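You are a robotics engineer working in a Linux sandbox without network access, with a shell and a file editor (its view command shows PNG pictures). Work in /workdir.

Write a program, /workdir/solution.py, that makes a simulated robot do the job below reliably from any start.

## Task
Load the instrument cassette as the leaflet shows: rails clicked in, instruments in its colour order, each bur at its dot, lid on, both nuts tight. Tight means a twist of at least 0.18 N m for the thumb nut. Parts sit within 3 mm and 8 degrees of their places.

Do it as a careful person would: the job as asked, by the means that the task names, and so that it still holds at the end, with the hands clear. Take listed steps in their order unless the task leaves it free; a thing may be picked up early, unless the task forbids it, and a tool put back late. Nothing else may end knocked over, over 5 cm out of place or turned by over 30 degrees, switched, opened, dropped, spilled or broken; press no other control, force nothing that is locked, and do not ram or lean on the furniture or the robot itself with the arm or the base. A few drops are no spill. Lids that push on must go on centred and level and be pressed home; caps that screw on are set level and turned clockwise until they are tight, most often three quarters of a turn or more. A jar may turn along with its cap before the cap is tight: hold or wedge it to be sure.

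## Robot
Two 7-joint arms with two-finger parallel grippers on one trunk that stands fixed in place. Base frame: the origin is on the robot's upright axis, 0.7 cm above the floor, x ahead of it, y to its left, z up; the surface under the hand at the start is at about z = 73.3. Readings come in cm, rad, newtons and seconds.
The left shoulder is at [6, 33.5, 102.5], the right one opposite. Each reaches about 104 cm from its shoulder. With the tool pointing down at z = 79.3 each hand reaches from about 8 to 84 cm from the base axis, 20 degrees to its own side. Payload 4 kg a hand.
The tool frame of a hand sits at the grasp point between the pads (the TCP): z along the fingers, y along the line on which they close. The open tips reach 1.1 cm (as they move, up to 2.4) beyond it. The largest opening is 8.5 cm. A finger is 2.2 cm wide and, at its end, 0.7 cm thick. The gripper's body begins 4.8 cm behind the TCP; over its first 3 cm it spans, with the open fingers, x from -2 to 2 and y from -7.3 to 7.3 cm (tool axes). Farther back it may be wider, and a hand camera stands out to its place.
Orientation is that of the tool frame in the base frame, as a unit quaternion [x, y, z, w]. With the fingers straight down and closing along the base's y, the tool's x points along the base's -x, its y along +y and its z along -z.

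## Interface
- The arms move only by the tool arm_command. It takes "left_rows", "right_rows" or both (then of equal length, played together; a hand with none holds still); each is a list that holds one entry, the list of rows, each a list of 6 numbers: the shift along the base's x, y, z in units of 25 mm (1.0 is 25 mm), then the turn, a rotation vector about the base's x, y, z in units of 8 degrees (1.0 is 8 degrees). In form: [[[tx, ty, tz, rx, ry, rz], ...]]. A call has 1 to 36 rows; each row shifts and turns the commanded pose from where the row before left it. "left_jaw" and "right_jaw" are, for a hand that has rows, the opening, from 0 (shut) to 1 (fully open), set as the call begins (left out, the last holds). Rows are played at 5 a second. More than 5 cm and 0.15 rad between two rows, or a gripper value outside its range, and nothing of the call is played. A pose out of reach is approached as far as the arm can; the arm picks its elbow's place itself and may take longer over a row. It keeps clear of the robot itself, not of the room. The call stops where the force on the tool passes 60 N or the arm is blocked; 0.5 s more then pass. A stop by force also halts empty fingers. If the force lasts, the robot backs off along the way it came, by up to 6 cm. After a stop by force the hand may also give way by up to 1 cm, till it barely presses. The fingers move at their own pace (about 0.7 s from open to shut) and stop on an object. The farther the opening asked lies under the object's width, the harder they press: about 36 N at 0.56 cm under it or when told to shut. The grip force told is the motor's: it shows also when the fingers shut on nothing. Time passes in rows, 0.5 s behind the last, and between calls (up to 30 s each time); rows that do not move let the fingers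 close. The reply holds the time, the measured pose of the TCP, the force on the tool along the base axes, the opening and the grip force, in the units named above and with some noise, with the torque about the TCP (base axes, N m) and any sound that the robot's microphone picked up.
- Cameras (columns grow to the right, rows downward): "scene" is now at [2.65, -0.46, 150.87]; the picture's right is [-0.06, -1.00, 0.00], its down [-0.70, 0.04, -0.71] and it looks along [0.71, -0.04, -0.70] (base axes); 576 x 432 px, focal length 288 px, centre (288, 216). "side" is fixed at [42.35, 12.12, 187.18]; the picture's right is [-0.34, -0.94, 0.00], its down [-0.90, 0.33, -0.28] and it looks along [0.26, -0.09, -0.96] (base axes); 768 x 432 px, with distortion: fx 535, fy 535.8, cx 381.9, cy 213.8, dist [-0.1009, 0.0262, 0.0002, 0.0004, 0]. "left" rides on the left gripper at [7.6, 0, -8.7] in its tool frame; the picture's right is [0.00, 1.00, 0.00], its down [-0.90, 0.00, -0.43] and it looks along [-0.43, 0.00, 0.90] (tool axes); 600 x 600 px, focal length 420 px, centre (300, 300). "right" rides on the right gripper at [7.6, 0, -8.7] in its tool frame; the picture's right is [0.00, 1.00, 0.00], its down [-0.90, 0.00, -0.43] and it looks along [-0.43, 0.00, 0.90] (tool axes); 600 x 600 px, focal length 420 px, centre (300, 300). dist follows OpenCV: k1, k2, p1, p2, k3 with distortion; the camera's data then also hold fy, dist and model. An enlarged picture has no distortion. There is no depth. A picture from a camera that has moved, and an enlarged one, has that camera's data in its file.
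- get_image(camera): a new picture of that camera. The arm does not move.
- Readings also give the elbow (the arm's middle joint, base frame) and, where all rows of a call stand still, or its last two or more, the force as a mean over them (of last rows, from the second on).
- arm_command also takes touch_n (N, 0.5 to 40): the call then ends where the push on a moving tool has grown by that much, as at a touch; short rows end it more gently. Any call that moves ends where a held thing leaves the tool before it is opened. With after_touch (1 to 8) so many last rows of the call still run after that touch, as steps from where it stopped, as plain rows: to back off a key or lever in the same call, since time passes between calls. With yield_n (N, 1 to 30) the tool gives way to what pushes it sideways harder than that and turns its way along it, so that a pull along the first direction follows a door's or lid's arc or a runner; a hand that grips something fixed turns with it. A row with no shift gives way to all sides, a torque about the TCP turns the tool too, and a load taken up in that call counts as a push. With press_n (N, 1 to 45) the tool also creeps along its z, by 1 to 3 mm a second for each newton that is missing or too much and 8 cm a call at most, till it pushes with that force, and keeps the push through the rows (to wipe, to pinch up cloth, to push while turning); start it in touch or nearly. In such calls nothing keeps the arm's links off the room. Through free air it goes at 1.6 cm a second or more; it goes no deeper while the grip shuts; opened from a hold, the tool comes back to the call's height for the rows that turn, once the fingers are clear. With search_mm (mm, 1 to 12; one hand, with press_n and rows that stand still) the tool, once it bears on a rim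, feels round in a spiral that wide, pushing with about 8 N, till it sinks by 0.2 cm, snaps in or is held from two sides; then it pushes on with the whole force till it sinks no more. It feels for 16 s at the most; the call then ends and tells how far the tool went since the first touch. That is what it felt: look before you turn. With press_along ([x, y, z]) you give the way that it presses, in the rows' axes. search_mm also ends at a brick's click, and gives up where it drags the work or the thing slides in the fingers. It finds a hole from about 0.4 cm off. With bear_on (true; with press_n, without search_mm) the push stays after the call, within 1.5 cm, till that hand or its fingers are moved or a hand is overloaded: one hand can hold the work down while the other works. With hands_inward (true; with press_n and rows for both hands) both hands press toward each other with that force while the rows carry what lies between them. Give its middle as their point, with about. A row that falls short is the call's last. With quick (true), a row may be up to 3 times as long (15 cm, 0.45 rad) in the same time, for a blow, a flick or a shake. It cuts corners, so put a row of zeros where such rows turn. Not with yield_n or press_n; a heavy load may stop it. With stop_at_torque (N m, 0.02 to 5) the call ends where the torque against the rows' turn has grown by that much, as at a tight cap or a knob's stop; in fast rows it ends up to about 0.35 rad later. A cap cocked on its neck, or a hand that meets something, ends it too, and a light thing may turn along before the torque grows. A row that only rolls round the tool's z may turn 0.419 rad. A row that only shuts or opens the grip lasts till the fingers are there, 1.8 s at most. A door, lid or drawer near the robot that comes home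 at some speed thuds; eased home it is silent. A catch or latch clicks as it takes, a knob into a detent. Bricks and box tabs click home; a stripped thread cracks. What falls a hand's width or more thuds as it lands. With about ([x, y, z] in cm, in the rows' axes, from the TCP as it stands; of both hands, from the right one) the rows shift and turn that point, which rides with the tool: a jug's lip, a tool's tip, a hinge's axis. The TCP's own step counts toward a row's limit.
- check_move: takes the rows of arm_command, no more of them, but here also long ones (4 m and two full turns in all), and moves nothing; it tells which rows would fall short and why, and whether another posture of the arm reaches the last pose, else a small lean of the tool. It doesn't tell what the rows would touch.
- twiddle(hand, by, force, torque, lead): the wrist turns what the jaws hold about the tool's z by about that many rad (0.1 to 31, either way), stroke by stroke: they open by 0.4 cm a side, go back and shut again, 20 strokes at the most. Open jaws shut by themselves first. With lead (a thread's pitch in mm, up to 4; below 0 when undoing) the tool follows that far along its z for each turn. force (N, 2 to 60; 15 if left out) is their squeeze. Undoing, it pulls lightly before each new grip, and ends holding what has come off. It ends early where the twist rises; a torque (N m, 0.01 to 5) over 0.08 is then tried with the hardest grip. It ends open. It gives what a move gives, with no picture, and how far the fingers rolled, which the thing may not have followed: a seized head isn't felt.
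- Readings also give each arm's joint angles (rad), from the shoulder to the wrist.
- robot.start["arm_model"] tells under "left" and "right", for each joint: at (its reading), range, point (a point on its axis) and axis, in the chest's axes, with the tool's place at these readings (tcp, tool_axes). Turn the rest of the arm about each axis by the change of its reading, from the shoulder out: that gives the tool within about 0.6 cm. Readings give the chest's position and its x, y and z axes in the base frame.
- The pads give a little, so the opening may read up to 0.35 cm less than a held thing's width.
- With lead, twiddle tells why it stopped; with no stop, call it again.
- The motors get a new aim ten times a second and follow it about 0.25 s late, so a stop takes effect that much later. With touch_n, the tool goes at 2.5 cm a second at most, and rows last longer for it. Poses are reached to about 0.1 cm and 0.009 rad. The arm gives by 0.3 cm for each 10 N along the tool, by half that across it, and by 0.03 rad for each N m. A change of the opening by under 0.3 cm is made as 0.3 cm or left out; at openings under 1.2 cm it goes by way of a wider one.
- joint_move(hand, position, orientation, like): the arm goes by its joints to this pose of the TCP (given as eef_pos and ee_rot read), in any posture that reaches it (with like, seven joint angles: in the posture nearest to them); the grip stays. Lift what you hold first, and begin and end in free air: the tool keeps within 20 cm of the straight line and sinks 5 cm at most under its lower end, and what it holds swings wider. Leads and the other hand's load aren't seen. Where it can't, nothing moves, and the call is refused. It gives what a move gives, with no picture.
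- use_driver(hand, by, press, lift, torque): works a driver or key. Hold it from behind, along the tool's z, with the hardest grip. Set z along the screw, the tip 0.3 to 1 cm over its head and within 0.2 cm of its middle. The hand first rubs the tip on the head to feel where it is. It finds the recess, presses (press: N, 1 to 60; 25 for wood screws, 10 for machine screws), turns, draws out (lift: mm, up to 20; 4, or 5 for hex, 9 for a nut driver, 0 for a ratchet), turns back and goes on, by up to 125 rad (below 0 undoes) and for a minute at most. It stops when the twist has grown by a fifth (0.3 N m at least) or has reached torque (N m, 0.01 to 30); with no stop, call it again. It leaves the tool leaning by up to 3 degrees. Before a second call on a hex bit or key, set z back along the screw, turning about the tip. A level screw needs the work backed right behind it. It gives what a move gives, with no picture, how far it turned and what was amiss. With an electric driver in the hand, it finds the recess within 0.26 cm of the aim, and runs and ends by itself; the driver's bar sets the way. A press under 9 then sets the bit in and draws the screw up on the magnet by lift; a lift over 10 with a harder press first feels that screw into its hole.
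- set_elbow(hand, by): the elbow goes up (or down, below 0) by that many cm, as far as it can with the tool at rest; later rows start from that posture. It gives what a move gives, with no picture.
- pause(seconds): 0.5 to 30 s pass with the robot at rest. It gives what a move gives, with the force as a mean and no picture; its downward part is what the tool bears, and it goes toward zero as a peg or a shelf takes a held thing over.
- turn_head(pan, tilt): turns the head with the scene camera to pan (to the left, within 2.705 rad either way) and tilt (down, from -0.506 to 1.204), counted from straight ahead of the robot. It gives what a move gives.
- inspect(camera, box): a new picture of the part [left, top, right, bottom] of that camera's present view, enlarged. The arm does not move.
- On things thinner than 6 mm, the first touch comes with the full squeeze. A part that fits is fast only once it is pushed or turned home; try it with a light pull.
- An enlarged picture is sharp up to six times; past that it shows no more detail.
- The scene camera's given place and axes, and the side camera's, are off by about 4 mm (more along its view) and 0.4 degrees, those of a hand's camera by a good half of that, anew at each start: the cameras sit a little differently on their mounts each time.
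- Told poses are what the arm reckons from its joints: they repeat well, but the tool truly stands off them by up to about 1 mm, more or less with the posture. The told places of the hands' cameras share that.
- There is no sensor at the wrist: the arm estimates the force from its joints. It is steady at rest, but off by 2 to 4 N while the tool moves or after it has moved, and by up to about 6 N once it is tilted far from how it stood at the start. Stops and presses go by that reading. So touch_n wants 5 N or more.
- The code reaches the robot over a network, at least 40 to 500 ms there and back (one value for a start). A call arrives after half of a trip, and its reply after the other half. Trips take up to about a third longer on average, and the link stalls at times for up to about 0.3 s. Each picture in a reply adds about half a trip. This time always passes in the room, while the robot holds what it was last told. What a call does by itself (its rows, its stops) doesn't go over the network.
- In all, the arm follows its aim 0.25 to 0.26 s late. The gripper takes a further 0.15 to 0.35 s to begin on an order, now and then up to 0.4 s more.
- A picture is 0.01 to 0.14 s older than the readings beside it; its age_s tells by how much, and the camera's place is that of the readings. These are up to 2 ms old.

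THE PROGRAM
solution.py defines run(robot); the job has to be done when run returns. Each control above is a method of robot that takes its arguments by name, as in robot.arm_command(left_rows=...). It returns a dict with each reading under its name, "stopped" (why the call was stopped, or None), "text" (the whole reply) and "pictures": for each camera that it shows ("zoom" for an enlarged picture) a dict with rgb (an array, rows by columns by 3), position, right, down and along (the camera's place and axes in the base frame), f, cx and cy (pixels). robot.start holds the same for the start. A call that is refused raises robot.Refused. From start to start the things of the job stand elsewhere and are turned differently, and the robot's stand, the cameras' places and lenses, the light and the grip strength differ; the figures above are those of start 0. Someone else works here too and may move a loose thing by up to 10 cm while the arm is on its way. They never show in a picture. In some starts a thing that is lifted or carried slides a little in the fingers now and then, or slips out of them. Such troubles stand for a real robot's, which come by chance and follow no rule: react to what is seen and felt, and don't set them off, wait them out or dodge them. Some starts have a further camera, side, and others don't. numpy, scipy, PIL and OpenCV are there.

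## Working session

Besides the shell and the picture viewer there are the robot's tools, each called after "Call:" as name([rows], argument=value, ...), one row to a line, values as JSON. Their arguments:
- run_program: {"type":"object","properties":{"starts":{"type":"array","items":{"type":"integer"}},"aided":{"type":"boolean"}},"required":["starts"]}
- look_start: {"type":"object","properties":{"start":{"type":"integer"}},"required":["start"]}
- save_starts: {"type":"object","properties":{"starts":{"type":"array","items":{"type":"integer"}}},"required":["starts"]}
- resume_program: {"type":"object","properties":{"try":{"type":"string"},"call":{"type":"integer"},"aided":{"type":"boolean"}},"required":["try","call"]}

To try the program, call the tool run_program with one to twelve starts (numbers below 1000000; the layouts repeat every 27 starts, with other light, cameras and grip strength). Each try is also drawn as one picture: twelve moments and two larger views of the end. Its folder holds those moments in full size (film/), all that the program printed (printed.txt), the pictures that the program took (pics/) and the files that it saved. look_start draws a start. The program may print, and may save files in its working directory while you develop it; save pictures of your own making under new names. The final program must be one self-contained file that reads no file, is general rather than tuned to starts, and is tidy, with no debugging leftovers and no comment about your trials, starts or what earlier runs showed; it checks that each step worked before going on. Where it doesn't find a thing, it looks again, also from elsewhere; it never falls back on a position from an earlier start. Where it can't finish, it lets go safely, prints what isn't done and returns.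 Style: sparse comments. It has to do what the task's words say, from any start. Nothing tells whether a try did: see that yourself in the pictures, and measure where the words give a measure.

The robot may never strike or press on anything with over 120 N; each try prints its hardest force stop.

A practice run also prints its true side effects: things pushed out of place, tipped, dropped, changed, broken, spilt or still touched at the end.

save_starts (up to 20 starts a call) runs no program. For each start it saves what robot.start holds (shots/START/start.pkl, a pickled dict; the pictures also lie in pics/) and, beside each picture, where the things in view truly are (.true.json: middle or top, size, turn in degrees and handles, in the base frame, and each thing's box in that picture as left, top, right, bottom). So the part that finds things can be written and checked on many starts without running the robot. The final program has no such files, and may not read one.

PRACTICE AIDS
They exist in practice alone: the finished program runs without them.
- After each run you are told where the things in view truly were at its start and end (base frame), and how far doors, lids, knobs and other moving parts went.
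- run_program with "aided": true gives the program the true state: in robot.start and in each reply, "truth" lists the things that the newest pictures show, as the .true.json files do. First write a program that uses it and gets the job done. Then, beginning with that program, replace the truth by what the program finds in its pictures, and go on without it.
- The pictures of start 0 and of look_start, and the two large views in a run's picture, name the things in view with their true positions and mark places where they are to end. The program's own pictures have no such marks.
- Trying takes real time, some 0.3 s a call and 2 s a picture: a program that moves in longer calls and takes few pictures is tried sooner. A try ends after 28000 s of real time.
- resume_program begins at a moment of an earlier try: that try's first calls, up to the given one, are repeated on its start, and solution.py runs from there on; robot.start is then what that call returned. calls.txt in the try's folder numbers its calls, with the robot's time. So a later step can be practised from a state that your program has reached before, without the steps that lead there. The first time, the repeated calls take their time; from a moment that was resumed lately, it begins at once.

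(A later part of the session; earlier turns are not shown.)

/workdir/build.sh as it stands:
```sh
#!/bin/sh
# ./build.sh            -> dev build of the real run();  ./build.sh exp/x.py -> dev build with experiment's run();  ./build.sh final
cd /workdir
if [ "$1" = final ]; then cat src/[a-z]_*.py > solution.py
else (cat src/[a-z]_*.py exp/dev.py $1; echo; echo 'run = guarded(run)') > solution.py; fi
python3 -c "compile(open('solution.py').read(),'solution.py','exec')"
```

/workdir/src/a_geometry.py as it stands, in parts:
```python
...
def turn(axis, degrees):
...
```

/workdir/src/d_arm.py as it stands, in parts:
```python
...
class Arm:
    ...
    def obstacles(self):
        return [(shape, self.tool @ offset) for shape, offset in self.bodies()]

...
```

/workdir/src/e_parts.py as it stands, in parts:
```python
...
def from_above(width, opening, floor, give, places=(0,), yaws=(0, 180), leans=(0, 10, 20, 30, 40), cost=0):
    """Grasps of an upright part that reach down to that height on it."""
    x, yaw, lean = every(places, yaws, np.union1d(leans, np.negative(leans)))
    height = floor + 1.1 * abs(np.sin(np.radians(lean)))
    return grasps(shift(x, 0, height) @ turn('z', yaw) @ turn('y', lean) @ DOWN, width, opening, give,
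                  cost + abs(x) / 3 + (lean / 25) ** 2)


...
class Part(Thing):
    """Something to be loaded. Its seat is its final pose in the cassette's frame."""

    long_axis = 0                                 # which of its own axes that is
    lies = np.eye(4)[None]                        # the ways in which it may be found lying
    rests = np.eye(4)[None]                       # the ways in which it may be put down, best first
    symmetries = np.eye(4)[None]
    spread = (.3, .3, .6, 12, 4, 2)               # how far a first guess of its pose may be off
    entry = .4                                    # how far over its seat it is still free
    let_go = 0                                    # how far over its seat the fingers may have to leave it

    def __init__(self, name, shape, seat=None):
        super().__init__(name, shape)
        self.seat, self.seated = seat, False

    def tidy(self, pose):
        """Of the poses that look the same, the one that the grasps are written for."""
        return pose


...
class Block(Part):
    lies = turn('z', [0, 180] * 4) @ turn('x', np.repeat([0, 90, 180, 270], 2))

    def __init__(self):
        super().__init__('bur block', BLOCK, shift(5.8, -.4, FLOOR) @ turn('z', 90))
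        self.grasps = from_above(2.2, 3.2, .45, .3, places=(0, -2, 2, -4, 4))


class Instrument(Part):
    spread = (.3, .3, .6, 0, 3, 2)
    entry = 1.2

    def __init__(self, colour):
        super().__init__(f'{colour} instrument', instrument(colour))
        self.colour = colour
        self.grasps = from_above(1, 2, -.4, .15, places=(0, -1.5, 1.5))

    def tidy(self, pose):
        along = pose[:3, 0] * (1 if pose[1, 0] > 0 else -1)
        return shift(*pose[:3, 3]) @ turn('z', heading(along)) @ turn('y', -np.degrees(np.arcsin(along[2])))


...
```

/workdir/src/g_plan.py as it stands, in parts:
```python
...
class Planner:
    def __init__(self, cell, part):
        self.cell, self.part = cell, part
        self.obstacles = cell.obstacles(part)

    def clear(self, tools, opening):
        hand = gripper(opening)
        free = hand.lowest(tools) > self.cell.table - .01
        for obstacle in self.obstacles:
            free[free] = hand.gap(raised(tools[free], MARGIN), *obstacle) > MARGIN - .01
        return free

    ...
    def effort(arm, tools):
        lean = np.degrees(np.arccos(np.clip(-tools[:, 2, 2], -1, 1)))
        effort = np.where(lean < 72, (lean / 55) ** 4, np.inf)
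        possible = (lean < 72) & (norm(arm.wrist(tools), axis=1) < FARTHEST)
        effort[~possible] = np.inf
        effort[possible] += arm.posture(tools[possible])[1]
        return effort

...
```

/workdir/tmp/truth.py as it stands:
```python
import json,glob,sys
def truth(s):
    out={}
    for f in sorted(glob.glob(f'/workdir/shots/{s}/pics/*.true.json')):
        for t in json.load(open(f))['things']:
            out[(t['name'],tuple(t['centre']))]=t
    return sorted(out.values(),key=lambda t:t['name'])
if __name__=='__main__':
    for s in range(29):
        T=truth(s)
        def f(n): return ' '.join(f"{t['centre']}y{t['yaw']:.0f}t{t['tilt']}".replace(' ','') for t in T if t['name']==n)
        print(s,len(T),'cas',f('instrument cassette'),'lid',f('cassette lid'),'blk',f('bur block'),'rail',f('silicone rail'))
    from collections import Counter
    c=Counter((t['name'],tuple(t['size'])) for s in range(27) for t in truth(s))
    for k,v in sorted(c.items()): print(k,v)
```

```bash
cd /workdir && cat exp/e1.py exp/dev.py tmp/fake.py
```

```text
def true_of(part):
    N={'grey bur':'tapered bur','gold bur':'diamond bur','white bur':'ceramic bur','brown bur':'coarse sanding bur','pink bur':'fine sanding bur','black bur':'polishing bur','lid':'cassette lid','bur block':'bur block','red instrument':'blunt probe','yellow instrument':'small curette','green instrument':'groove file','purple instrument':'edge lifter','orange instrument':'packing spatula'}
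    n=N.get(part.name,'silicone rail' if 'rail' in part.name else 'thumb nut')
    return [(t['centre'],t['yaw'],t['tilt'],t['foot_top_z']) for t in TRUTH.get(n,[])]
def seats(c):
    for p in c.instruments: p.seat=shift(-1.69+NOTCH_PITCH*(2-['orange','purple','green','yellow','red'].index(p.colour)),0,FLOOR+1.15)@turn('z',90)
    for p,x in zip(c.burs,BLOCK_HOLES): p.seat=c.block.seat@shift(x,0,.3)
def watch(c,arm,part,hover):
    w=arm.other; views=[]; grid=c.cassette; h=FLOOR
    if isinstance(part,Nut): grid=c.lid; h=LID_TOP
    P=hover@arm.grip; target=apply(P,[part.shape.middle*(1,1,.5)])[0]
    pts=apply(P,[(0,0,.1),(0,0,.6),(0,0,1.2),(0,0,1.8)] if isinstance(part,Round) else part.shape.points[::3])
    for k in range(1 if part is c.lid else 2):
        poses,costs=c.stances(target,(26,32),(35,45,55))
        rays=unit((poses@CAMERA)[:,:3,3]-target)
        for v in views: costs+=np.maximum(0,40-np.degrees(np.arccos(np.clip(rays@unit(v.eye-target),-1,1))))/5
        w.travel(c.best_stance(w,poses,costs,pts,c.obstacles()+[(gripper(arm.opening),hover)]),FULL_OPENING)
        seen=fit_grid(w.camera.look(grid.centre,24),grid.pose,h)
        if seen is None: seen=grid.pose
        if k==0:
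            c.cassette.pose=levelled(seen@inv(grid.pose)@c.cassette.pose)
            for p in c.parts:
                if p.seated: p.pose=c.cassette.pose@p.seat
            arm.travel(hover)
        v=w.camera.look(target,2*part.shape.radius+3); v.pose=grid.pose@inv(seen)@v.pose; views.append(v); fix=grid.pose@inv(seen)
    arm.camera.look(target,2*part.shape.radius+3)
    P=arm.tool@arm.grip
    if part is c.lid: X=fit_grid(views[0],P,LID_TOP)
    else: X,q=fit(part.shape,P,views,(.2,.15,.2,2,5,2),arm.tool@shift(0,0,2))
    say('inhand',vec(inv(P)@X),apply(X,[part.shape.middle])[0],true_of(part))
    arm.grip=inv(arm.tool)@X
    return fix
def place(j,part):
    c=j.cell
    c.locate(part); say('loc',part.centre,true_of(part))
    plan=Planner(c,part).direct(part.pose); say(short(plan))
    if not plan: return
    j.take(part,plan); arm=plan.arm
    sym=inv(raised(c.cassette.pose@part.seat,part.let_go))@plan.goal
    G=lambda h:raised(c.cassette.pose@part.seat@sym,h)@inv(arm.grip)
    fix=watch(c,arm,part,G(max(part.entry+.7,1.8)))
    arm.move(G(part.entry+.15),pace=.3)
    def rel(): say('   rel',vec(inv(c.cassette.pose@part.seat@sym)@arm.tool@arm.grip))
    rel()
    for h in np.r_[np.linspace(part.entry-.1,part.let_go,5),[-.2,-.4,-.6,-.8,-1] if not part.let_go else []]:
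        arm.move(G(h),pace=.1); arm.command([STILL]*2); say('h',round(h,2)); rel()
        if arm.reading('contact_force')[2]>(10 if isinstance(part,(Round,Lid)) else 30): break
    if isinstance(part,Nut):
        r=c.call('twiddle',hand=arm.name,by=25,lead=1.,torque=.22,force=30); arm.aim=arm.tool; rel()
    arm.held=None; arm.set_opening(plan.grasp['width']+RELEASE)
    arm.move(raised(arm.aim,2),pace=.4); arm.rise()
    part.pose=c.cassette.pose@part.seat; part.seated=True
    v=arm.other.camera.look(part.centre,2*part.shape.radius+3); v.pose=fix@v.pose
    X=fit_grid(v,part.pose,LID_TOP) if part is c.lid else fit(part.shape,part.pose,[v],(.05,.05,.3,3,3,1),None,c.obstacles(part))[0]
    say('seated',vec(inv(part.pose)@X),part.centre,true_of(part))
def run(robot):
    j=Job(robot); c=j.cell; c.survey(); seats(c)
    for p in c.parts: say(p.name,None if p.pose is None else p.centre,true_of(p))
    for part in c.parts:
        try: place(j,part)
        except Setback as e:
            print(part.name,e)
            for a in c.arms:
                a.held=None; a.set_opening(a.opening+.5); a.rise()


import pickle, time, traceback, functools
OUT = open('out.txt', 'w'); LOG = []; FITS = []; TRUTH = {}; DEPTH = [0]; NPIC = [0]
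np.set_printoptions(precision=2, suppress=True, linewidth=200)
def say(*a): print(' ' * DEPTH[0], *a, file=OUT, flush=True)
def vec(T): return None if T is None else ' '.join(f'{x:.2f}' for x in T[:3, 3]) + ' |' + ' '.join(f'{x:.1f}' for x in Rotation.from_matrix(T[:3, :3]).as_euler('xyz', degrees=True))
import warnings; warnings.filterwarnings('ignore', 'Gimbal')
def short(a):
    if isinstance(a, np.ndarray) and a.shape == (4, 4): return '<' + vec(a) + '>'
    if isinstance(a, Plan): return f"Plan({a.arm.name} c{a.cost:.1f} w{a.grasp['width']:.1f} g<{vec(a.grasp['pose'])}> t<{vec(a.tool)}> to<{vec(a.goal @ a.grasp['pose'])}>)"
    if hasattr(a, 'name'): return a.name
    if isinstance(a, View): return f'V{a.id}'
    if isinstance(a, (list, tuple)): return '[' + ','.join(map(short, a[:4])) + ']'
    if isinstance(a, (float, np.floating)): return f'{a:.2f}'
    return str(a)[:50].replace('\n', '')
_call = Cell.call
def call(s, name, **k):
    t = time.time(); r = _call(s, name, **k)
    T = {}
    for x in r.get('truth') or []: T.setdefault(x['name'], []).append(x)
    TRUTH.update(T)
    LOG.append((len(LOG) + 1, name, k, '', {a: b for a, b in s.readings.items() if a not in ('pictures', 'arm_model')}, time.time() - t))
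    if name in ('inspect', 'get_image'): NPIC[0] += 1
    else:
        h = k.get('hand') or ('left' if 'left_rows' in k else 'right')
        ex = [l for l in r['text'].split('\n') if not l.startswith(('left_', 'right_', 'time', 'chest', 'head pan', 'left joints', 'right joints')) and 'mean' not in l]
        say(f'  #{len(LOG)} {s.readings["time"]:.0f}s', h[0], *(f'{a.replace(h + "_", "")}={len(b[0]) if a.endswith("rows") else short(b)}' for a, b in k.items()), np.array(r.get(h + '_eef_pos')), 'F', np.array(r.get(h + '_contact_force')), 'w', r.get(h + '_gripper_width'), r.get(h + '_grip_force'), *ex)
    return r
Cell.call = call
_vi = View.__init__
def vi(s, picture, white, *a): _vi(s, picture, white, *a); s.id = NPIC[0] - 1; s.white = white
View.__init__ = vi
def pack(v): return dict(id=v.id, white=v.white, pose=v.pose, blockers=[(b.pieces, p) for b, p in v.blockers])
_fit = fit
def fit(shape, pose, views, spread, axes=None, blockers=()):
    r = _fit(shape, pose, views, spread, axes, blockers)
    FITS.append(dict(call=len(LOG), shape=shape.pieces, pose=pose, views=[pack(v) for v in views], spread=spread, axes=axes, blockers=[(b.pieces, p) for b, p in blockers], out=r))
    say(f'    ~fit{len(FITS) - 1}', shape.pieces[0][0], short(views), short(r))
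    return r
_fg = fit_grid
def fit_grid(view, pose, height, **k):
    r = _fg(view, pose, height, **k)
    FITS.append(dict(call=len(LOG), grid=height, pose=pose, views=[pack(view)], k=k, out=r))
    say(f'  grid{len(FITS) - 1}', short(view), short(r), '' if r is None else 'd' + short(inv(pose) @ r))
    return r
def trace(cls, *names):
    for n in names:
        if not hasattr(cls, n): continue
        def w(f, n=n):
            @functools.wraps(f)
            def g(s, *a, **k):
                say('>', n, *map(short, a)); DEPTH[0] += 1; t = time.time()
                try: r = f(s, *a, **k)
                except Setback as e: say('!! Setback', e); raise
                finally: DEPTH[0] -= 1
                if r is not None: say('<', n, short(r), f'{time.time() - t:.1f}s')
                return r
            return g
        setattr(cls, n, w(getattr(cls, n)))
trace(Cell, 'survey', 'examine', 'locate', 'guess', 'read_leaflet', 'read_dots')
if 'Job' in globals(): trace(Job, *[n for n, f in vars(Job).items() if not n.startswith('_') and type(f).__name__ == 'function'])
def dump():
    pickle.dump(LOG, open('log.pkl', 'wb')); pickle.dump(FITS, open('fits.pkl', 'wb'))
def guarded(f):
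    def run(robot):
        try: f(robot)
        except Exception: say(traceback.format_exc()); print(traceback.format_exc()[-400:])
        finally: dump()
    return run
# smoke test of planning with truth poses
import os,sys,pickle,time;os.chdir('/workdir/tmp');sys.path.insert(0,'.')
from truth import truth
exec(open('../solution.py').read())
def make(s):
    class R: start=pickle.load(open(f'../shots/{s}/start.pkl','rb'))
    c=Cell(R);T={}
    for t in truth(s): T.setdefault(t['name'],[]).append(t)
    def P(t,dy=90): return shift(*t['centre'][:2],t['foot_top_z'][0])@turn('z',t['yaw']+dy)
    c.cassette.pose=P(T['instrument cassette'][0]);z=c.table=c.cassette.pose[2,3]
    c.lid.pose=P(T['cassette lid'][0]);c.lid.pose[2,3]=z+.8;c.boards[0].pose=c.lid.pose@shift(-5.3,0,-.8)
    c.boards[1].pose=P(T['blunt probe'][0])@shift(3.05,-3.4,0);c.boards[1].pose[2,3]=z
    c.leaflet.pose=shift(*c.cassette.pose[:3,3]+(23,3,0))@turn('y',30)
    for p,x in zip(c.instruments,(0,-4,8,-8,4)): p.pose=c.boards[1].pose@shift(x-3.05,3.4,2)@turn('z',90)
    for p,x in zip(c.nuts,(-11.2,-16.2)): p.pose=c.lid.pose@shift(x,-9.9,0)
    for p,t in zip(c.rails,T['silicone rail']): p.pose=shift(*t['centre'])@turn('z',t['yaw']+90)@turn('x',90*(t['tilt']>40))@shift(0,0,-.9)
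    t=T['bur block'][0];c.block.pose=shift(*t['centre'])@turn('z',t['yaw']+180)@shift(0,0,-.75)
    for p,n in zip(c.burs,('tapered','diamond','ceramic','coarse sanding','fine sanding','polishing')):
        t=T[n+' bur'][0];p.pose=shift(*t['centre'])@turn('z',np.random.uniform(0,360))@turn('y',t['tilt'])@shift(0,0,-1.75)
    for p in c.instruments: p.seat=shift(-1.69+NOTCH_PITCH*(2-['orange','purple','green','yellow','red'].index(p.colour)),0,FLOOR+1.15)@turn('z',90)
    for p,x in zip(c.burs,BLOCK_HOLES): p.seat=c.block.seat@shift(x,0,.3)
    return c
if __name__=='__main__':
  for s in range(27):
    c=make(s);out=[];t0=time.time()
    for p in c.parts:
        pl=Planner(c,p);d=pl.direct(p.pose)
        if d: out.append(f'{d.arm.name[0]}{d.cost:.1f}')
        else:
            d=pl.staged(p.pose);out.append(f'S{d.cost:.0f}' if d else 'XX')
        p.pose=c.cassette.pose@p.seat
    print(s,*[f'{o:5}' for o in out],round(time.time()-t0))
```

```bash
cd /workdir && ls runs/008_start0 runs/008_start0/pics | head -80; cat tmp/mont.py tmp/truth.py; cat tmp/tv.py; nproc; free -g
```

```text
runs/008_start0:
calls.txt
film
film.png
log.pkl
out.txt
pics
printed.txt
solution.py

runs/008_start0/pics:
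000_left.json
000_left.png
000_right.json
000_right.png
000_scene.json
000_scene.png
000_side.json
000_side.png
004_scene.json
004_scene.png
005_zoom.json
005_zoom.png
006_zoom.json
006_zoom.png
008_left.json
008_left.png
009_zoom.json
009_zoom.png
010_zoom.json
010_zoom.png
013_left.json
013_left.png
015_zoom.json
015_zoom.png
017_zoom.json
017_zoom.png
020_zoom.json
020_zoom.png
022_zoom.json
022_zoom.png
024_zoom.json
024_zoom.png
027_zoom.json
027_zoom.png
031_right.json
031_right.png
032_zoom.json
032_zoom.png
033_zoom.json
033_zoom.png
035_right.json
035_right.png
036_zoom.json
036_zoom.png
037_zoom.json
037_zoom.png
039_zoom.json
039_zoom.png
042_zoom.json
042_zoom.png
044_zoom.json
044_zoom.png
046_zoom.json
046_zoom.png
049_zoom.json
049_zoom.png
051_zoom.json
051_zoom.png
053_zoom.json
053_zoom.png
056_zoom.json
056_zoom.png
058_zoom.json
058_zoom.png
061_zoom.json
061_zoom.png
063_zoom.json
063_zoom.png
065_zoom.json
import sys,cv2,numpy as np,os
def mont(files,out,cols=2,size=None,label=True):
    ims=[]
    for f in files:
        im=cv2.imread(f) if isinstance(f,str) else f
        if size: im=cv2.resize(im,None,fx=size/im.shape[1],fy=size/im.shape[1],interpolation=cv2.INTER_AREA if size<im.shape[1] else cv2.INTER_CUBIC)
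        if label and isinstance(f,str): cv2.putText(im,os.path.basename(f)[:-4],(4,14),0,0.45,(0,0,255),1)
        ims.append(im)
    H=max(i.shape[0] for i in ims);W=max(i.shape[1] for i in ims)
    rows=-(-len(ims)//cols)
    g=np.zeros((H*rows,W*cols,3),np.uint8)
    for k,i in enumerate(ims): g[k//cols*H:k//cols*H+i.shape[0],k%cols*W:k%cols*W+i.shape[1]]=i
    cv2.imwrite(out,g)
if __name__=='__main__':
    mont(sys.argv[4:],sys.argv[1],int(sys.argv[2]),int(sys.argv[3]))
import json,glob,sys
def truth(s):
    out={}
    for f in sorted(glob.glob(f'/workdir/shots/{s}/pics/*.true.json')):
        for t in json.load(open(f))['things']:
            out[(t['name'],tuple(t['centre']))]=t
    return sorted(out.values(),key=lambda t:t['name'])
if __name__=='__main__':
    for s in range(29):
        T=truth(s)
        def f(n): return ' '.join(f"{t['centre']}y{t['yaw']:.0f}t{t['tilt']}".replace(' ','') for t in T if t['name']==n)
        print(s,len(T),'cas',f('instrument cassette'),'lid',f('cassette lid'),'blk',f('bur block'),'rail',f('silicone rail'))
    from collections import Counter
    c=Counter((t['name'],tuple(t['size'])) for s in range(27) for t in truth(s))
    for k,v in sorted(c.items()): print(k,v)
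import sys,time;sys.path.insert(0,'/workdir/tmp')
import dv
from dv import runpics,mont,stack,pickle,glob,os,json
from truth import truth
for f in 'a_geometry b_shapes c_vision d_arm'.split(): exec(open(f'/workdir/src/{f}.py').read())
def whiteof(p):
    a=p['rgb'].reshape(-1,3).astype(float); m=(a.max(1)-a.min(1)<.2*a.max(1))&(a.max(1)>100)
    return np.median(a[m],0)
def draw(view,items,blockers=(),size=None,crop=None):
    im=np.uint8(np.clip(view.rgb*180,0,255))[:,:,::-1].copy()
    for (shape,pose),col in zip(items,[(0,0,255),(0,255,0),(255,0,0)]*20):
        X,n,c=view.outline(shape,pose,blockers)
        for u in view.project(X): cv2.circle(im,tuple(np.int32(u.round())),1,col,-1)
    if crop:
        shape,pose=items[0]; u=view.project(apply(pose,shape.points)); c=(u.max(0)+u.min(0))/2; r=np.ptp(u,axis=0).max()*.6+10
        im=cv2.resize(cv2.getRectSubPix(im,(int(2*r),)*2,tuple(map(float,c))),(crop,crop),interpolation=cv2.INTER_AREA)
    return im
def vec(T): return np.r_[T[:3,3],Rotation.from_matrix(T[:3,:3]).as_euler('xyz',degrees=True)].round(2)
def survey(s,run='008'):
    P=runpics(f'{run}_start{s}'); W={}
    for p in P:
        if p['tag'] in('cas','headall'): W[p['cam']]=whiteof(p)
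    for p in P:
        h=p['cam']; p['tool']=None if h=='scene' else dv.tool(p['state'],h)
        p['v']=View(p,W[h],[] if h=='scene' else [(gripper(8.53),p['tool'])])
    return P
def pads(opening,r=.4,th=.67,hw=1.08):
    a=np.radians(np.linspace(0,90,5)); tip=fingertip(opening)
    prof=[(s*x,z) for s in(1,-1) for x,z in [*zip(hw-r+r*np.cos(a),tip-r+r*np.sin(a)),(hw,tip-3.75)]]
    return Shape(*(('any',np.array([(x,s*y,z) for x,z in prof for y in(opening/2+.02,opening/2+.02+th)])) for s in(1,-1)))
def csurvey(s,run='008'):
    P=survey(s,run); T={t['name']:t for t in truth(s%27)}
    t=[t for t in P[0]['state']['truth'] if t['name']=='instrument cassette'][0];G=shift(*t['centre'][:2],t['foot_top_z'][0])@turn('z',t['yaw']+90)
    for h in('left','right'):
        F=[p for p in P if p['cam']==h and p['tag']=='finger']; c=[p for p in P if p['cam']==h and p['tag']=='cas'][0]
        for p in F: p['v'].blockers=[]
        tool=c['tool']; tip=apply(tool,[(0,0,1.)])[0]
        X,q=fit(pads(c['state'][h+'_gripper_width']),tool,[p['v'] for p in F],(.25,.25,.3,0,0,0))
        R1=tool@inv(X)@fit_grid(c['v'],G,.5)
        C=shift(*tip)@frame(Rotation.from_rotvec(np.cross(R1[:3,2],UP)),(0,0,0))@shift(*-tip)@tool@inv(X)
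        M=inv(c['v'].pose)@C@c['v'].pose
        for p in P:
            if p['cam']==h: p['v'].pose=p['v'].pose@M
    return P,G
2
               total        used        free      shared  buff/cache   available
Mem:               3           0           3           0           0           3
Swap:              0           0           0
```

View /workdir/start0/pics/000_scene.png

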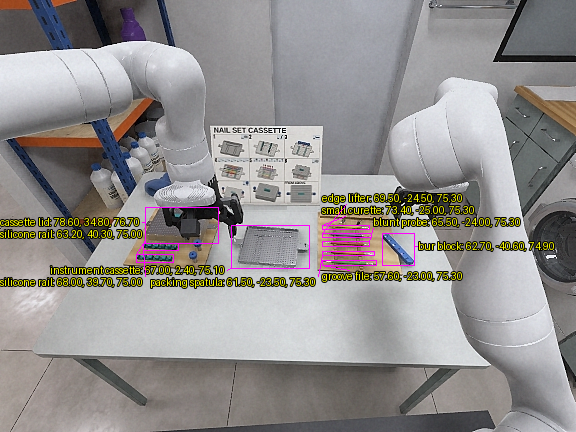

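```bash
cd /workdir && python3 tmp/mont.py tmp/m.png 2 800 runs/008_start0/pics/006_zoom.png runs/008_start0/pics/008_left.png runs/008_start0/pics/035_right.png runs/008_start2/pics/035_right.png
```

```text
[ WARN:0@0.067] global loadsave.cpp:275 findDecoder imread_('runs/008_start2/pics/035_right.png'): can't open/read file: check file path/integrity
Traceback (most recent call last):
  File "/workdir/tmp/mont.py", line 15, in <module>
    mont(sys.argv[4:],sys.argv[1],int(sys.argv[2]),int(sys.argv[3]))
    ~~~~^^^^^^^^^^^^^^^^^^^^^^^^^^^^^^^^^^^^^^^^^^^^^^^^^^^^^^^^^^^^
  File "/workdir/tmp/mont.py", line 6, in mont
    if size: im=cv2.resize(im,None,fx=size/im.shape[1],fy=size/im.shape[1],interpolation=cv2.INTER_AREA if size<im.shape[1] else cv2.INTER_CUBIC)
                                           ^^^^^^^^
AttributeError: 'NoneType' object has no attribute 'shape'
```

View /workdir/tmp/m.png

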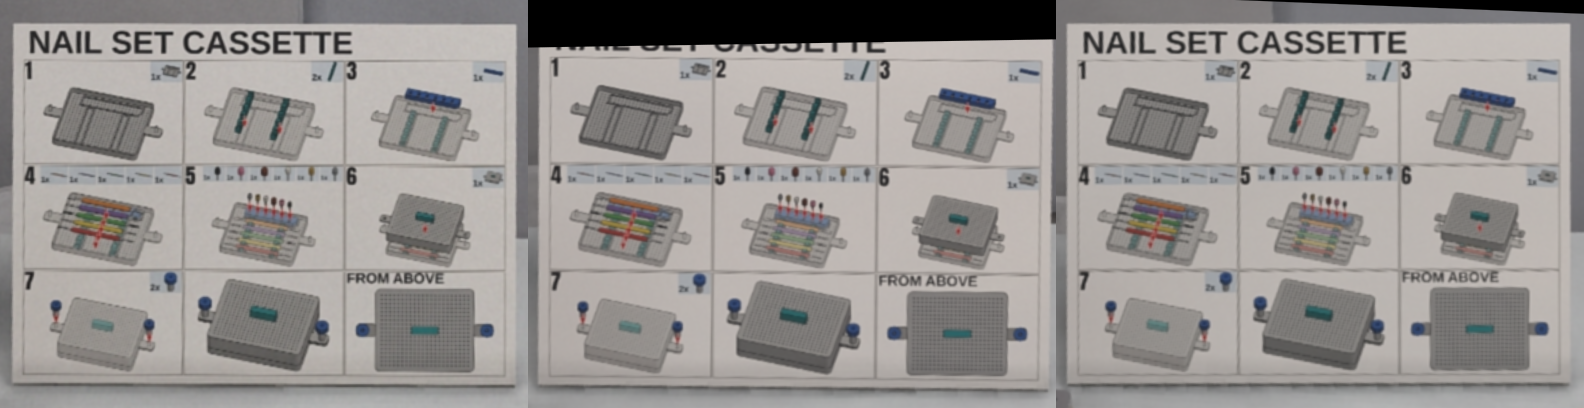

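```bash
cd /workdir && python3 tmp/mont.py tmp/m.png 3 600 runs/008_start0/pics/008_left.png runs/008_start0/pics/013_left.png runs/008_start0/pics/035_right.png runs/008_start0/pics/036_zoom.png runs/008_start0/pics/039_zoom.png runs/008_start0/pics/049_zoom.png
```

```text
(no output)
```

View /workdir/tmp/m.png

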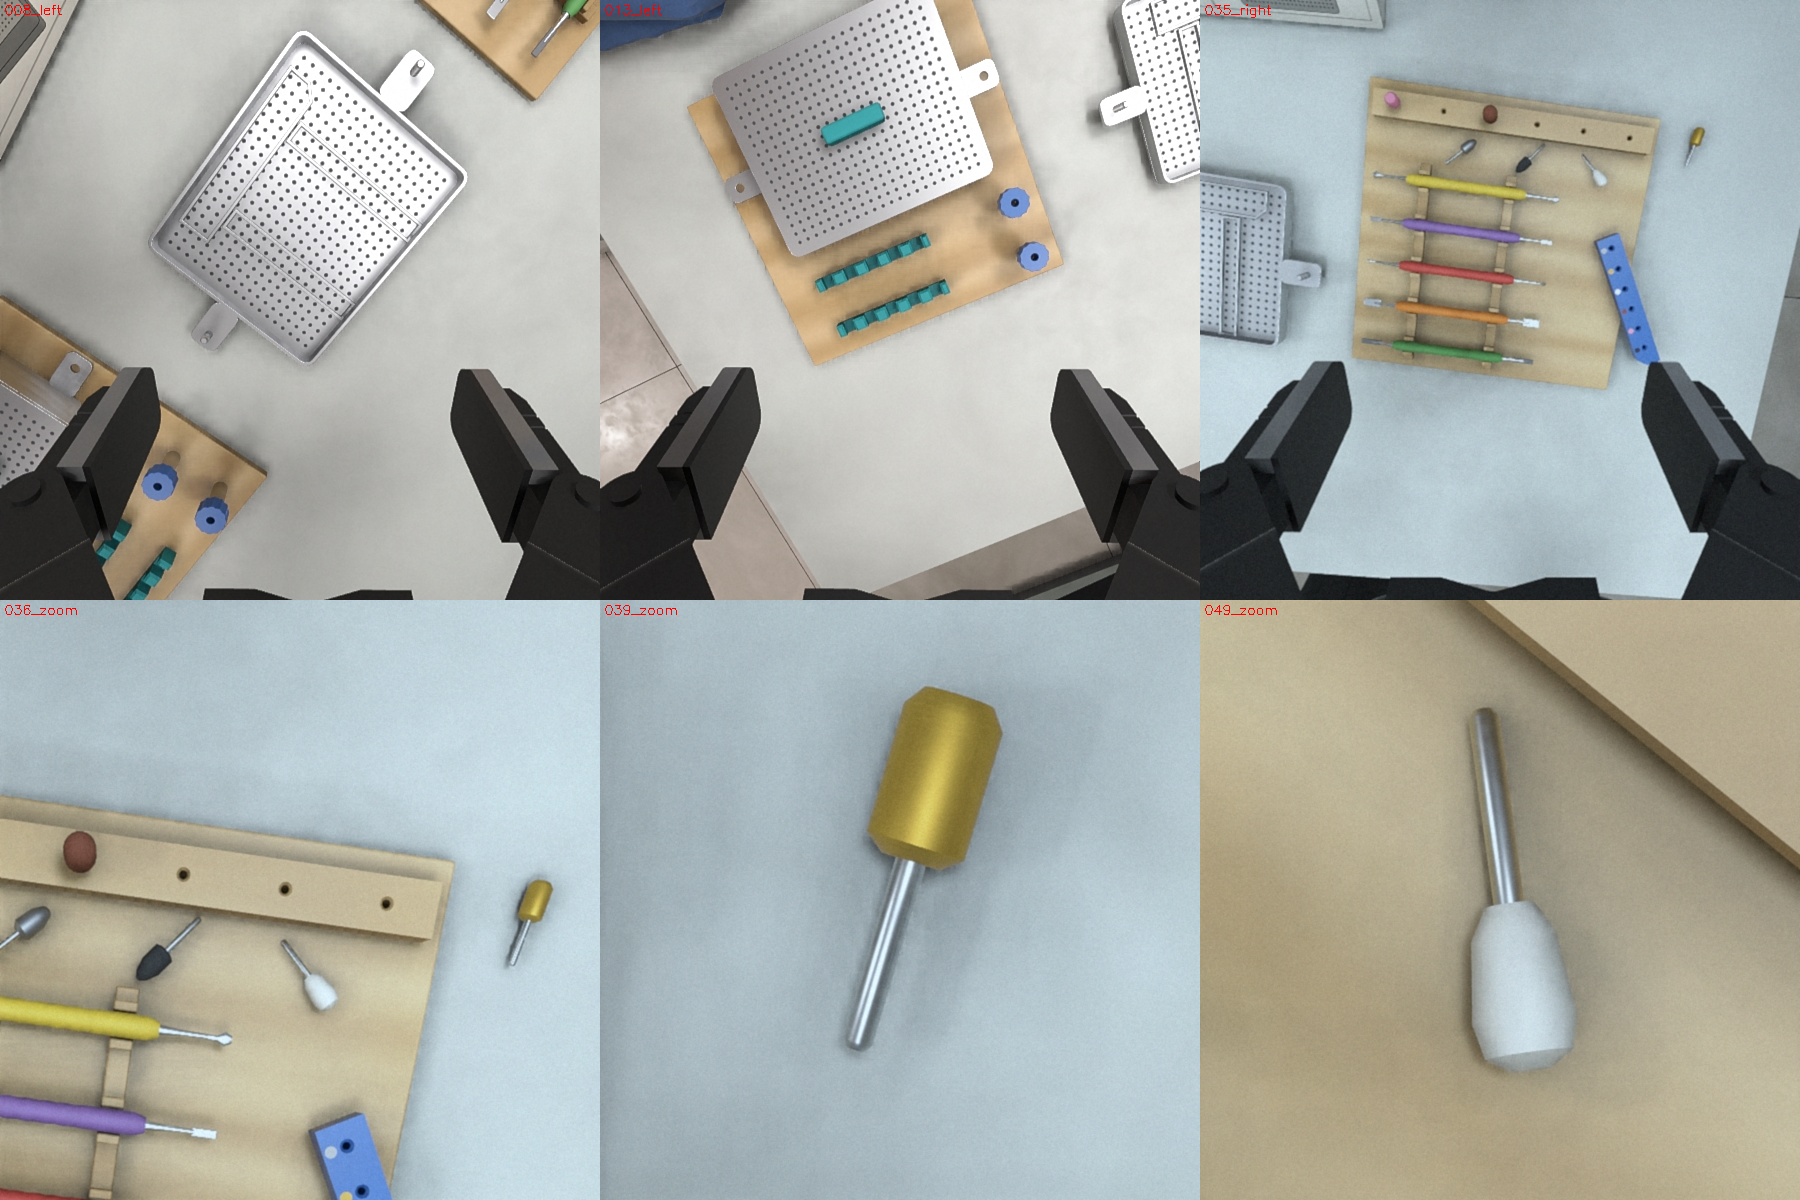

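```bash
cd /workdir && python3 - <<'E'
import re
p='src/g_plan.py'; s=open(p).read()
s=s.replace("self.obstacles = cell.obstacles(part)\n","self.obstacles = cell.obstacles(part, cell.cassette if part.snug else None)\n")
s=s.replace("effort = np.where(lean < 72, (lean / 55) ** 4, np.inf)\n","effort = (lean / 55) ** 4 + np.maximum(0, -arm.side * tools[:, 1, 3] / 25) ** 2\n")
s=s.replace("""        for obstacle in self.obstacles:
            places = places""","""        for obstacle in cell.obstacles(self.part):
            places = places""")
open(p,'w').write(s)
p='src/e_parts.py'; s=open(p).read()
s=s.replace("""    let_go = 0                                    # how far over its seat the fingers may have to leave it
""","""    let_go = 0                                    # how far over its seat the fingers may have to leave it
    snug = False                                  # its grasps are made to just fit inside the cassette's rim
""")
s=s.replace("""turn('x', np.repeat([0, 90, 180, 270], 2))
""","""turn('x', np.repeat([0, 90, 180, 270], 2))
    entry, snug = .6, True
""")
s=s.replace("from_above(2.2, 3.2, .45, .3,","from_above(2.2, 3.2, .75, .2,")
s=s.replace("    entry = 1.2\n","    entry, snug = 1.2, True\n")
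open(p,'w').write(s)
E
./build.sh exp/e1.py && python3 tmp/fake.py
```

```text
0 l0.0  l0.0  r0.5  r0.0  r0.2  r0.2  r0.0  r0.1  r2.2  S2    r1.6  r0.2  r0.2  XX    l0.2  l0.0  S0    3
1 l0.0  l0.0  r1.1  r0.1  r0.4  r0.1  r0.2  r0.2  XX    r1.0  XX    r0.7  r0.4  r0.3  l0.0  l0.0  l0.0  1
2 r5.6  l0.0  r0.0  r0.0  r0.0  r0.0  r0.0  r0.0  S2    XX    r3.3  XX    r0.0  XX    l0.0  l0.0  l0.1  2
3 l0.4  S4    r0.0  r0.0  r0.0  r0.0  r0.0  r0.0  S6    r2.3  r1.6  XX    r1.8  S3    l0.0  l0.0  l0.3  3
4 l2.3  l0.0  r0.0  r0.0  r0.0  r0.0  r0.0  r0.0  S3    S2    r5.0  XX    r0.0  r0.0  l0.0  l0.0  S0    4
5 r5.5  l0.0  r0.0  r0.0  r0.0  r0.0  r0.0  r0.0  XX    r0.2  S2    XX    r1.9  XX    l0.0  l0.0  l0.2  2
6 l2.4  l0.0  l3.6  r0.3  l0.4  r0.5  l0.4  l0.5  XX    r2.4  XX    S6    XX    r1.0  l0.0  l0.0  l0.0  2
7 l2.5  l2.0  r0.2  r0.1  r0.2  r0.1  r0.1  r0.2  r0.8  r3.0  r0.3  S5    S2    r0.2  l0.2  l0.0  l0.0  3
8 l3.4  l0.0  r0.0  r0.0  r0.0  r0.0  r0.0  r0.0  XX    S2    r0.0  XX    S2    r0.0  l0.1  l0.0  r0.3  3
9 r4.0  l0.0  r0.0  r0.0  r0.0  r0.2  r0.0  r0.0  XX    r1.8  r2.3  r0.0  r1.9  S2    l0.0  l0.0  r0.4  2
10 l3.6  l0.0  r1.3  r0.1  r0.8  r0.2  r0.2  r0.4  r0.9  XX    r1.8  r0.7  r1.9  S5    l0.2  l0.0  S0    3
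11 S4    l0.0  r0.3  r0.0  r0.1  r0.0  r0.1  r0.1  S5    S2    XX    r0.2  r0.2  XX    l0.0  l0.0  l0.0  3
12 r3.9  l0.0  r0.0  r0.0  r0.0  r0.0  r0.0  r0.0  XX    r2.0  XX    r0.0  S2    S2    l0.0  l0.0  r0.5  3
13 r4.6  l0.0  r0.0  r0.1  r0.0  r0.0  r0.0  r0.0  S5    XX    S2    XX    XX    S7    l0.0  l0.0  l0.1  4
14 S4    l0.0  r0.0  r0.0  r0.0  r0.0  r0.0  r0.0  r0.2  S3    S4    S3    XX    S6    l0.3  l0.0  r1.0  4
15 l0.0  l0.0  r0.2  r0.0  r0.2  r0.0  r0.0  r0.0  XX    r1.8  r0.2  r0.2  r1.8  S2    l0.1  l0.0  l0.1  2
16 S4    S4    r0.1  r0.1  r0.1  r0.1  r0.1  r0.1  XX    S2    XX    r0.2  XX    r2.7  l0.0  l0.0  l0.0  2
17 l3.3  l0.0  r0.1  r0.1  r0.1  r0.1  r0.1  r0.1  XX    XX    S2    S2    S8    r1.9  l0.0  l0.0  l0.0  3
18 S4    l0.0  r0.5  r0.3  l0.3  r0.4  l0.3  r0.3  l2.2  r2.3  r0.5  S5    S2    l4.7  l0.0  l0.0  l0.0  3
19 r5.3  l0.0  r0.0  r0.0  r0.0  r0.0  r0.0  r0.0  XX    XX    r2.6  S5    S3    S2    l0.2  l0.0  S0    5
20 S4    S4    r0.1  r0.1  r0.1  r0.1  r0.1  r0.1  r0.4  XX    XX    XX    S5    r0.0  l0.0  l0.0  l0.1  3
21 r4.6  l0.0  r0.0  r0.0  r0.0  r0.0  r0.0  r0.0  r0.0  r1.8  r1.6  S2    r1.8  XX    l0.0  l0.0  l0.6  2
22 r6.3  S4    r0.1  r0.1  r0.1  r0.1  r0.1  r0.1  r0.4  S5    XX    r2.1  S3    XX    l0.0  l0.0  l0.0  3
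23 l2.1  S4    r0.0  r0.0  r0.0  r0.0  r0.0  r0.0  r0.2  r0.2  r0.2  XX    S2    S3    l0.0  l0.0  l0.5  3
24 l2.6  l0.0  r0.9  r0.2  r0.5  r0.2  r0.4  r0.4  r1.1  S2    r2.1  XX    S2    r1.8  l0.0  l0.0  l0.0  3
25 S5    l0.0  r0.7  r0.0  r0.2  r0.0  r0.0  r0.0  r0.2  r1.7  XX    XX    XX    r0.2  l0.0  l0.0  S0    3
26 S4    l2.2  r0.0  r0.0  r0.0  r0.0  r0.0  r0.0  XX    XX    r1.7  r0.0  r0.0  r1.8  l0.0  l0.0  l0.7  1
```

Call:
run_program(starts=[0,1,15,2], aided=true)

```text
start 0: the program ran to its end; ended at 314 s after 177 calls; force stops 0; side effects: cs probe is still touched; picture: runs/009_start0/film.png
truly, at the start (base frame, cm): instrument cassette middle [67.0, 2.4, 75.1], turned -99.0 degrees; tapered bur middle [76.6, -24.4, 74.6], turned 36.0 degrees; diamond bur middle [77.2, -46.1, 73.8], turned 73.0 degrees; ceramic bur middle [75.1, -36.7, 74.5], turned -53.0 degrees; coarse sanding bur middle [79.4, -27.2, 75.9], turned -97.0 degrees; fine sanding bur middle [80.5, -18.8, 75.9], turned -97.0 degrees; polishing bur middle [76.1, -30.8, 74.6], turned -137.0 degrees; bur block middle [62.7, -40.6, 74.9], turned -158.0 degrees; blunt probe middle [65.5, -24.0, 75.3], turned -97.0 degrees; small curette middle [73.4, -25.0, 75.3], turned -97.0 degrees; groove file middle [57.6, -23.0, 75.3], turned -97.0 degrees; edge lifter middle [69.5, -24.5, 75.3], turned -97.0 degrees; packing spatula middle [61.5, -23.5, 75.3], turned -97.0 degrees; cassette lid middle [78.6, 34.8, 76.7], turned -97.0 degrees; silicone rail middle [63.2, 40.3, 75.0], turned -7.0 degrees; silicone rail middle [68.0, 39.7, 75.0], turned -7.0 degrees
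truly, at the end (base frame, cm): instrument cassette middle [67.0, 2.4, 75.1], turned -99.0 degrees; tapered bur middle [76.6, -24.4, 74.7], turned 36.0 degrees; diamond bur middle [77.2, -46.1, 73.8], turned 73.0 degrees; ceramic bur middle [75.1, -36.7, 74.5], turned -53.0 degrees; coarse sanding bur middle [79.4, -27.2, 75.9], turned -97.0 degrees; fine sanding bur middle [80.5, -18.8, 75.9], turned -97.0 degrees; polishing bur middle [76.0, -30.8, 74.6], turned -137.0 degrees; bur block middle [72.7, 1.3, 74.8], turned -99.0 degrees; blunt probe middle [60.7, 3.5, 77.0], turned -99.0 degrees; small curette middle [73.4, -25.0, 75.3], turned -97.0 degrees; groove file middle [57.5, -23.0, 75.3], turned -97.0 degrees; edge lifter middle [69.5, -24.5, 75.3], turned -97.0 degrees; packing spatula middle [61.5, -23.5, 75.3], turned -97.0 degrees; cassette lid middle [78.6, 34.8, 76.7], turned -97.0 degrees; silicone rail middle [65.9, 6.6, 74.9], turned -99.0 degrees; silicone rail middle [64.8, -1.5, 75.1], turned -99.0 degrees
red instrument out of reach
a.held=None; a.set_opening(a.opening+.5); a.rise()
                                              ~~~~~~^^
  File "solution.py", line 677, in rise
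    self.move(raised(self.aim, 1), self.aloft(raised(self.aim, 2)[None])[0])
    ~~~~~~~~~^^^^^^^^^^^^^^^^^^^^^^^^^^^^^^^^^^^^^^^^^^^^^^^^^^^^^^^^^^^^^^^
  File "solution.py", line 660, in move
    raise Setback(stopped)
<run_path>.Setback: out of reach

start 1: the program ran to its end; ended at 127 s after 47 calls; force stops 0; side effects: none; picture: runs/009_start1/film.png
truly, at the start (base frame, cm): instrument cassette middle [61.2, 10.3, 75.1], turned -78.0 degrees; tapered bur middle [72.5, -17.9, 74.6], turned -166.0 degrees; diamond bur middle [73.7, -35.1, 75.8], turned -92.0 degrees; ceramic bur middle [77.8, -27.8, 73.6], turned 33.0 degrees; coarse sanding bur middle [74.2, -22.5, 75.9], turned -92.0 degrees; fine sanding bur middle [74.5, -14.1, 75.8], turned -92.0 degrees; polishing bur middle [74.0, -26.7, 75.9], turned -92.0 degrees; bur block middle [62.3, -38.6, 74.7], turned 148.0 degrees; blunt probe middle [60.0, -20.6, 75.3], turned -92.0 degrees; small curette middle [68.0, -20.8, 75.3], turned -92.0 degrees; groove file middle [52.0, -20.3, 75.3], turned -92.0 degrees; edge lifter middle [64.0, -20.7, 75.3], turned -92.0 degrees; packing spatula middle [56.0, -20.4, 75.3], turned -92.0 degrees; cassette lid middle [70.8, 40.4, 76.6], turned -93.0 degrees; silicone rail middle [55.0, 44.6, 75.0], turned -3.0 degrees; silicone rail middle [59.8, 44.4, 75.0], turned -3.0 degrees
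truly, at the end (base frame, cm): instrument cassette middle [61.2, 10.3, 75.1], turned -78.0 degrees; tapered bur middle [72.5, -17.9, 74.6], turned -166.0 degrees; diamond bur middle [73.7, -35.1, 75.8], turned -92.0 degrees; ceramic bur middle [77.8, -27.8, 73.6], turned 33.0 degrees; coarse sanding bur middle [74.2, -22.5, 75.9], turned -92.0 degrees; fine sanding bur middle [74.5, -14.1, 75.8], turned -92.0 degrees; polishing bur middle [74.0, -26.7, 75.9], turned -92.0 degrees; bur block middle [62.3, -38.6, 74.7], turned 148.0 degrees; blunt probe middle [60.0, -20.6, 75.3], turned -92.0 degrees; small curette middle [68.0, -20.8, 75.3], turned -92.0 degrees; groove file middle [52.0, -20.3, 75.3], turned -92.0 degrees; edge lifter middle [64.0, -20.7, 75.3], turned -92.0 degrees; packing spatula middle [56.0, -20.4, 75.3], turned -92.0 degrees; cassette lid middle [70.8, 40.4, 76.6], turned -93.0 degrees; silicone rail middle [55.0, 44.6, 75.0], turned -3.0 degrees; silicone rail middle [59.6, 10.0, 74.4], turned -92.0 degrees
right rail out of reach
a.held=None; a.set_opening(a.opening+.5); a.rise()
                                              ~~~~~~^^
  File "solution.py", line 677, in rise
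    self.move(raised(self.aim, 1), self.aloft(raised(self.aim, 2)[None])[0])
    ~~~~~~~~~^^^^^^^^^^^^^^^^^^^^^^^^^^^^^^^^^^^^^^^^^^^^^^^^^^^^^^^^^^^^^^^
  File "solution.py", line 660, in move
    raise Setback(stopped)
<run_path>.Setback: out of reach

start 15: the program ran to its end; ended at 399 s after 197 calls; force stops 0; side effects: cs spatula is still touched; picture: runs/009_start15/film.png
truly, at the start (base frame, cm): instrument cassette middle [64.3, 3.9, 75.5], turned -98.0 degrees; tapered bur middle [73.0, -27.0, 75.0], turned 171.0 degrees; diamond bur middle [78.1, -43.0, 74.2], turned 167.0 degrees; ceramic bur middle [73.9, -38.1, 76.3], turned -96.0 degrees; coarse sanding bur middle [74.8, -29.8, 76.3], turned -96.0 degrees; fine sanding bur middle [80.0, -22.3, 74.3], turned -92.0 degrees; polishing bur middle [75.9, -36.0, 75.0], turned -176.0 degrees; bur block middle [59.2, -40.5, 75.3], turned -6.0 degrees; blunt probe middle [60.8, -26.8, 75.7], turned -96.0 degrees; small curette middle [68.8, -27.7, 75.7], turned -96.0 degrees; groove file middle [52.9, -25.9, 75.7], turned -96.0 degrees; edge lifter middle [64.8, -27.2, 75.7], turned -96.0 degrees; packing spatula middle [56.9, -26.3, 75.7], turned -96.0 degrees; cassette lid middle [76.2, 31.8, 77.1], turned -99.0 degrees; silicone rail middle [60.9, 37.7, 75.4], turned -9.0 degrees; silicone rail middle [65.6, 36.9, 75.4], turned -9.0 degrees
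truly, at the end (base frame, cm): instrument cassette middle [64.1, 3.6, 75.5], turned -98.0 degrees; tapered bur middle [73.0, -27.0, 75.1], turned 171.0 degrees; diamond bur middle [78.1, -43.0, 74.2], turned 167.0 degrees; ceramic bur middle [73.9, -38.1, 76.3], turned -96.0 degrees; coarse sanding bur middle [74.8, -29.8, 76.3], turned -96.0 degrees; fine sanding bur middle [80.0, -22.3, 74.3], turned -92.0 degrees; polishing bur middle [75.9, -36.0, 75.0], turned -176.0 degrees; bur block middle [69.8, 2.4, 75.0], turned -98.0 degrees; blunt probe middle [54.3, -11.2, 75.4], turned -99.0 degrees; small curette middle [68.8, -27.7, 75.7], turned -96.0 degrees; groove file middle [52.9, -25.9, 75.7], turned -96.0 degrees; edge lifter middle [64.8, -27.2, 75.7], turned -96.0 degrees; packing spatula middle [38.0, -48.0, 98.4], turned 155.0 degrees; cassette lid middle [76.2, 31.8, 77.1], turned -99.0 degrees; silicone rail middle [61.9, -0.1, 75.3], turned -98.0 degrees; silicone rail middle [63.0, 7.8, 75.1], turned -98.0 degrees
red instrument stopped in row 8 (right hand): the held thing left the tool; the commanded pose is now the measured one
  seen = [(view, *view.outline(shape, motion(best) @ pose, blockers)) for view in views]
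                    ~~~~~~~~~~~~^^^^^^^^^^^^^^^^^^^^^^^^^^^^^^^^^^^^^^
  File "solution.py", line 316, in outline
    unit(steps[np.searchsorted(run, ticks, 'right') - 1])[:, ::-1] * (1, -1),
         ~~~~~^^^^^^^^^^^^^^^^^^^^^^^^^^^^^^^^^^^^^^^^^^
IndexError: index 30 is out of bounds for axis 0 with size 30

start 2: the program ran to its end; ended at 1003 s after 170 calls; force stops 0; side effects: none; picture: runs/009_start2/film.png
truly, at the start (base frame, cm): instrument cassette middle [53.9, 2.6, 75.4], turned -88.0 degrees; tapered bur middle [76.6, -21.2, 74.1], turned 19.0 degrees; diamond bur middle [71.5, -41.6, 74.9], turned 177.0 degrees; ceramic bur middle [70.1, -34.7, 74.7], turned 44.0 degrees; coarse sanding bur middle [71.1, -27.5, 75.0], turned 180.0 degrees; fine sanding bur middle [73.4, -20.4, 76.1], turned -90.0 degrees; polishing bur middle [75.9, -31.8, 74.9], turned -150.0 degrees; bur block middle [61.3, -44.7, 75.1], turned 38.0 degrees; blunt probe middle [59.3, -27.5, 75.6], turned -90.0 degrees; small curette middle [67.3, -27.4, 75.6], turned -90.0 degrees; groove file middle [51.3, -27.5, 75.6], turned -90.0 degrees; edge lifter middle [63.3, -27.4, 75.6], turned -90.0 degrees; packing spatula middle [55.3, -27.5, 75.6], turned -90.0 degrees; cassette lid middle [67.0, 33.5, 76.9], turned -90.0 degrees; silicone rail middle [46.6, 38.6, 74.8], turned -179.0 degrees; silicone rail middle [55.8, 36.9, 75.3], turned 0.0 degrees
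truly, at the end (base frame, cm): instrument cassette middle [53.9, 2.6, 75.4], turned -88.0 degrees; tapered bur middle [76.6, -21.2, 74.1], turned 19.0 degrees; diamond bur middle [71.5, -41.6, 74.9], turned 177.0 degrees; ceramic bur middle [70.1, -34.7, 74.7], turned 44.0 degrees; coarse sanding bur middle [71.1, -27.5, 75.0], turned 180.0 degrees; fine sanding bur middle [73.4, -20.4, 76.1], turned -90.0 degrees; polishing bur middle [75.9, -31.8, 74.9], turned -150.0 degrees; bur block middle [61.3, -44.7, 75.1], turned 38.0 degrees; blunt probe middle [59.3, -27.5, 75.6], turned -90.0 degrees; small curette middle [67.3, -27.4, 75.6], turned -90.0 degrees; groove file middle [51.3, -27.5, 75.6], turned -90.0 degrees; edge lifter middle [63.3, -27.4, 75.6], turned -90.0 degrees; packing spatula middle [55.3, -27.5, 75.6], turned -90.0 degrees; cassette lid middle [67.0, 33.5, 76.9], turned -90.0 degrees; silicone rail middle [46.6, 38.6, 74.8], turned -179.0 degrees; silicone rail middle [42.1, 31.5, 74.2], turned 78.0 degrees
right rail out of reach
a.held=None; a.set_opening(a.opening+.5); a.rise()
                                              ~~~~~~^^
  File "solution.py", line 677, in rise
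    self.move(raised(self.aim, 1), self.aloft(raised(self.aim, 2)[None])[0])
    ~~~~~~~~~^^^^^^^^^^^^^^^^^^^^^^^^^^^^^^^^^^^^^^^^^^^^^^^^^^^^^^^^^^^^^^^
  File "solution.py", line 660, in move
    raise Setback(stopped)
<run_path>.Setback: out of reach
```

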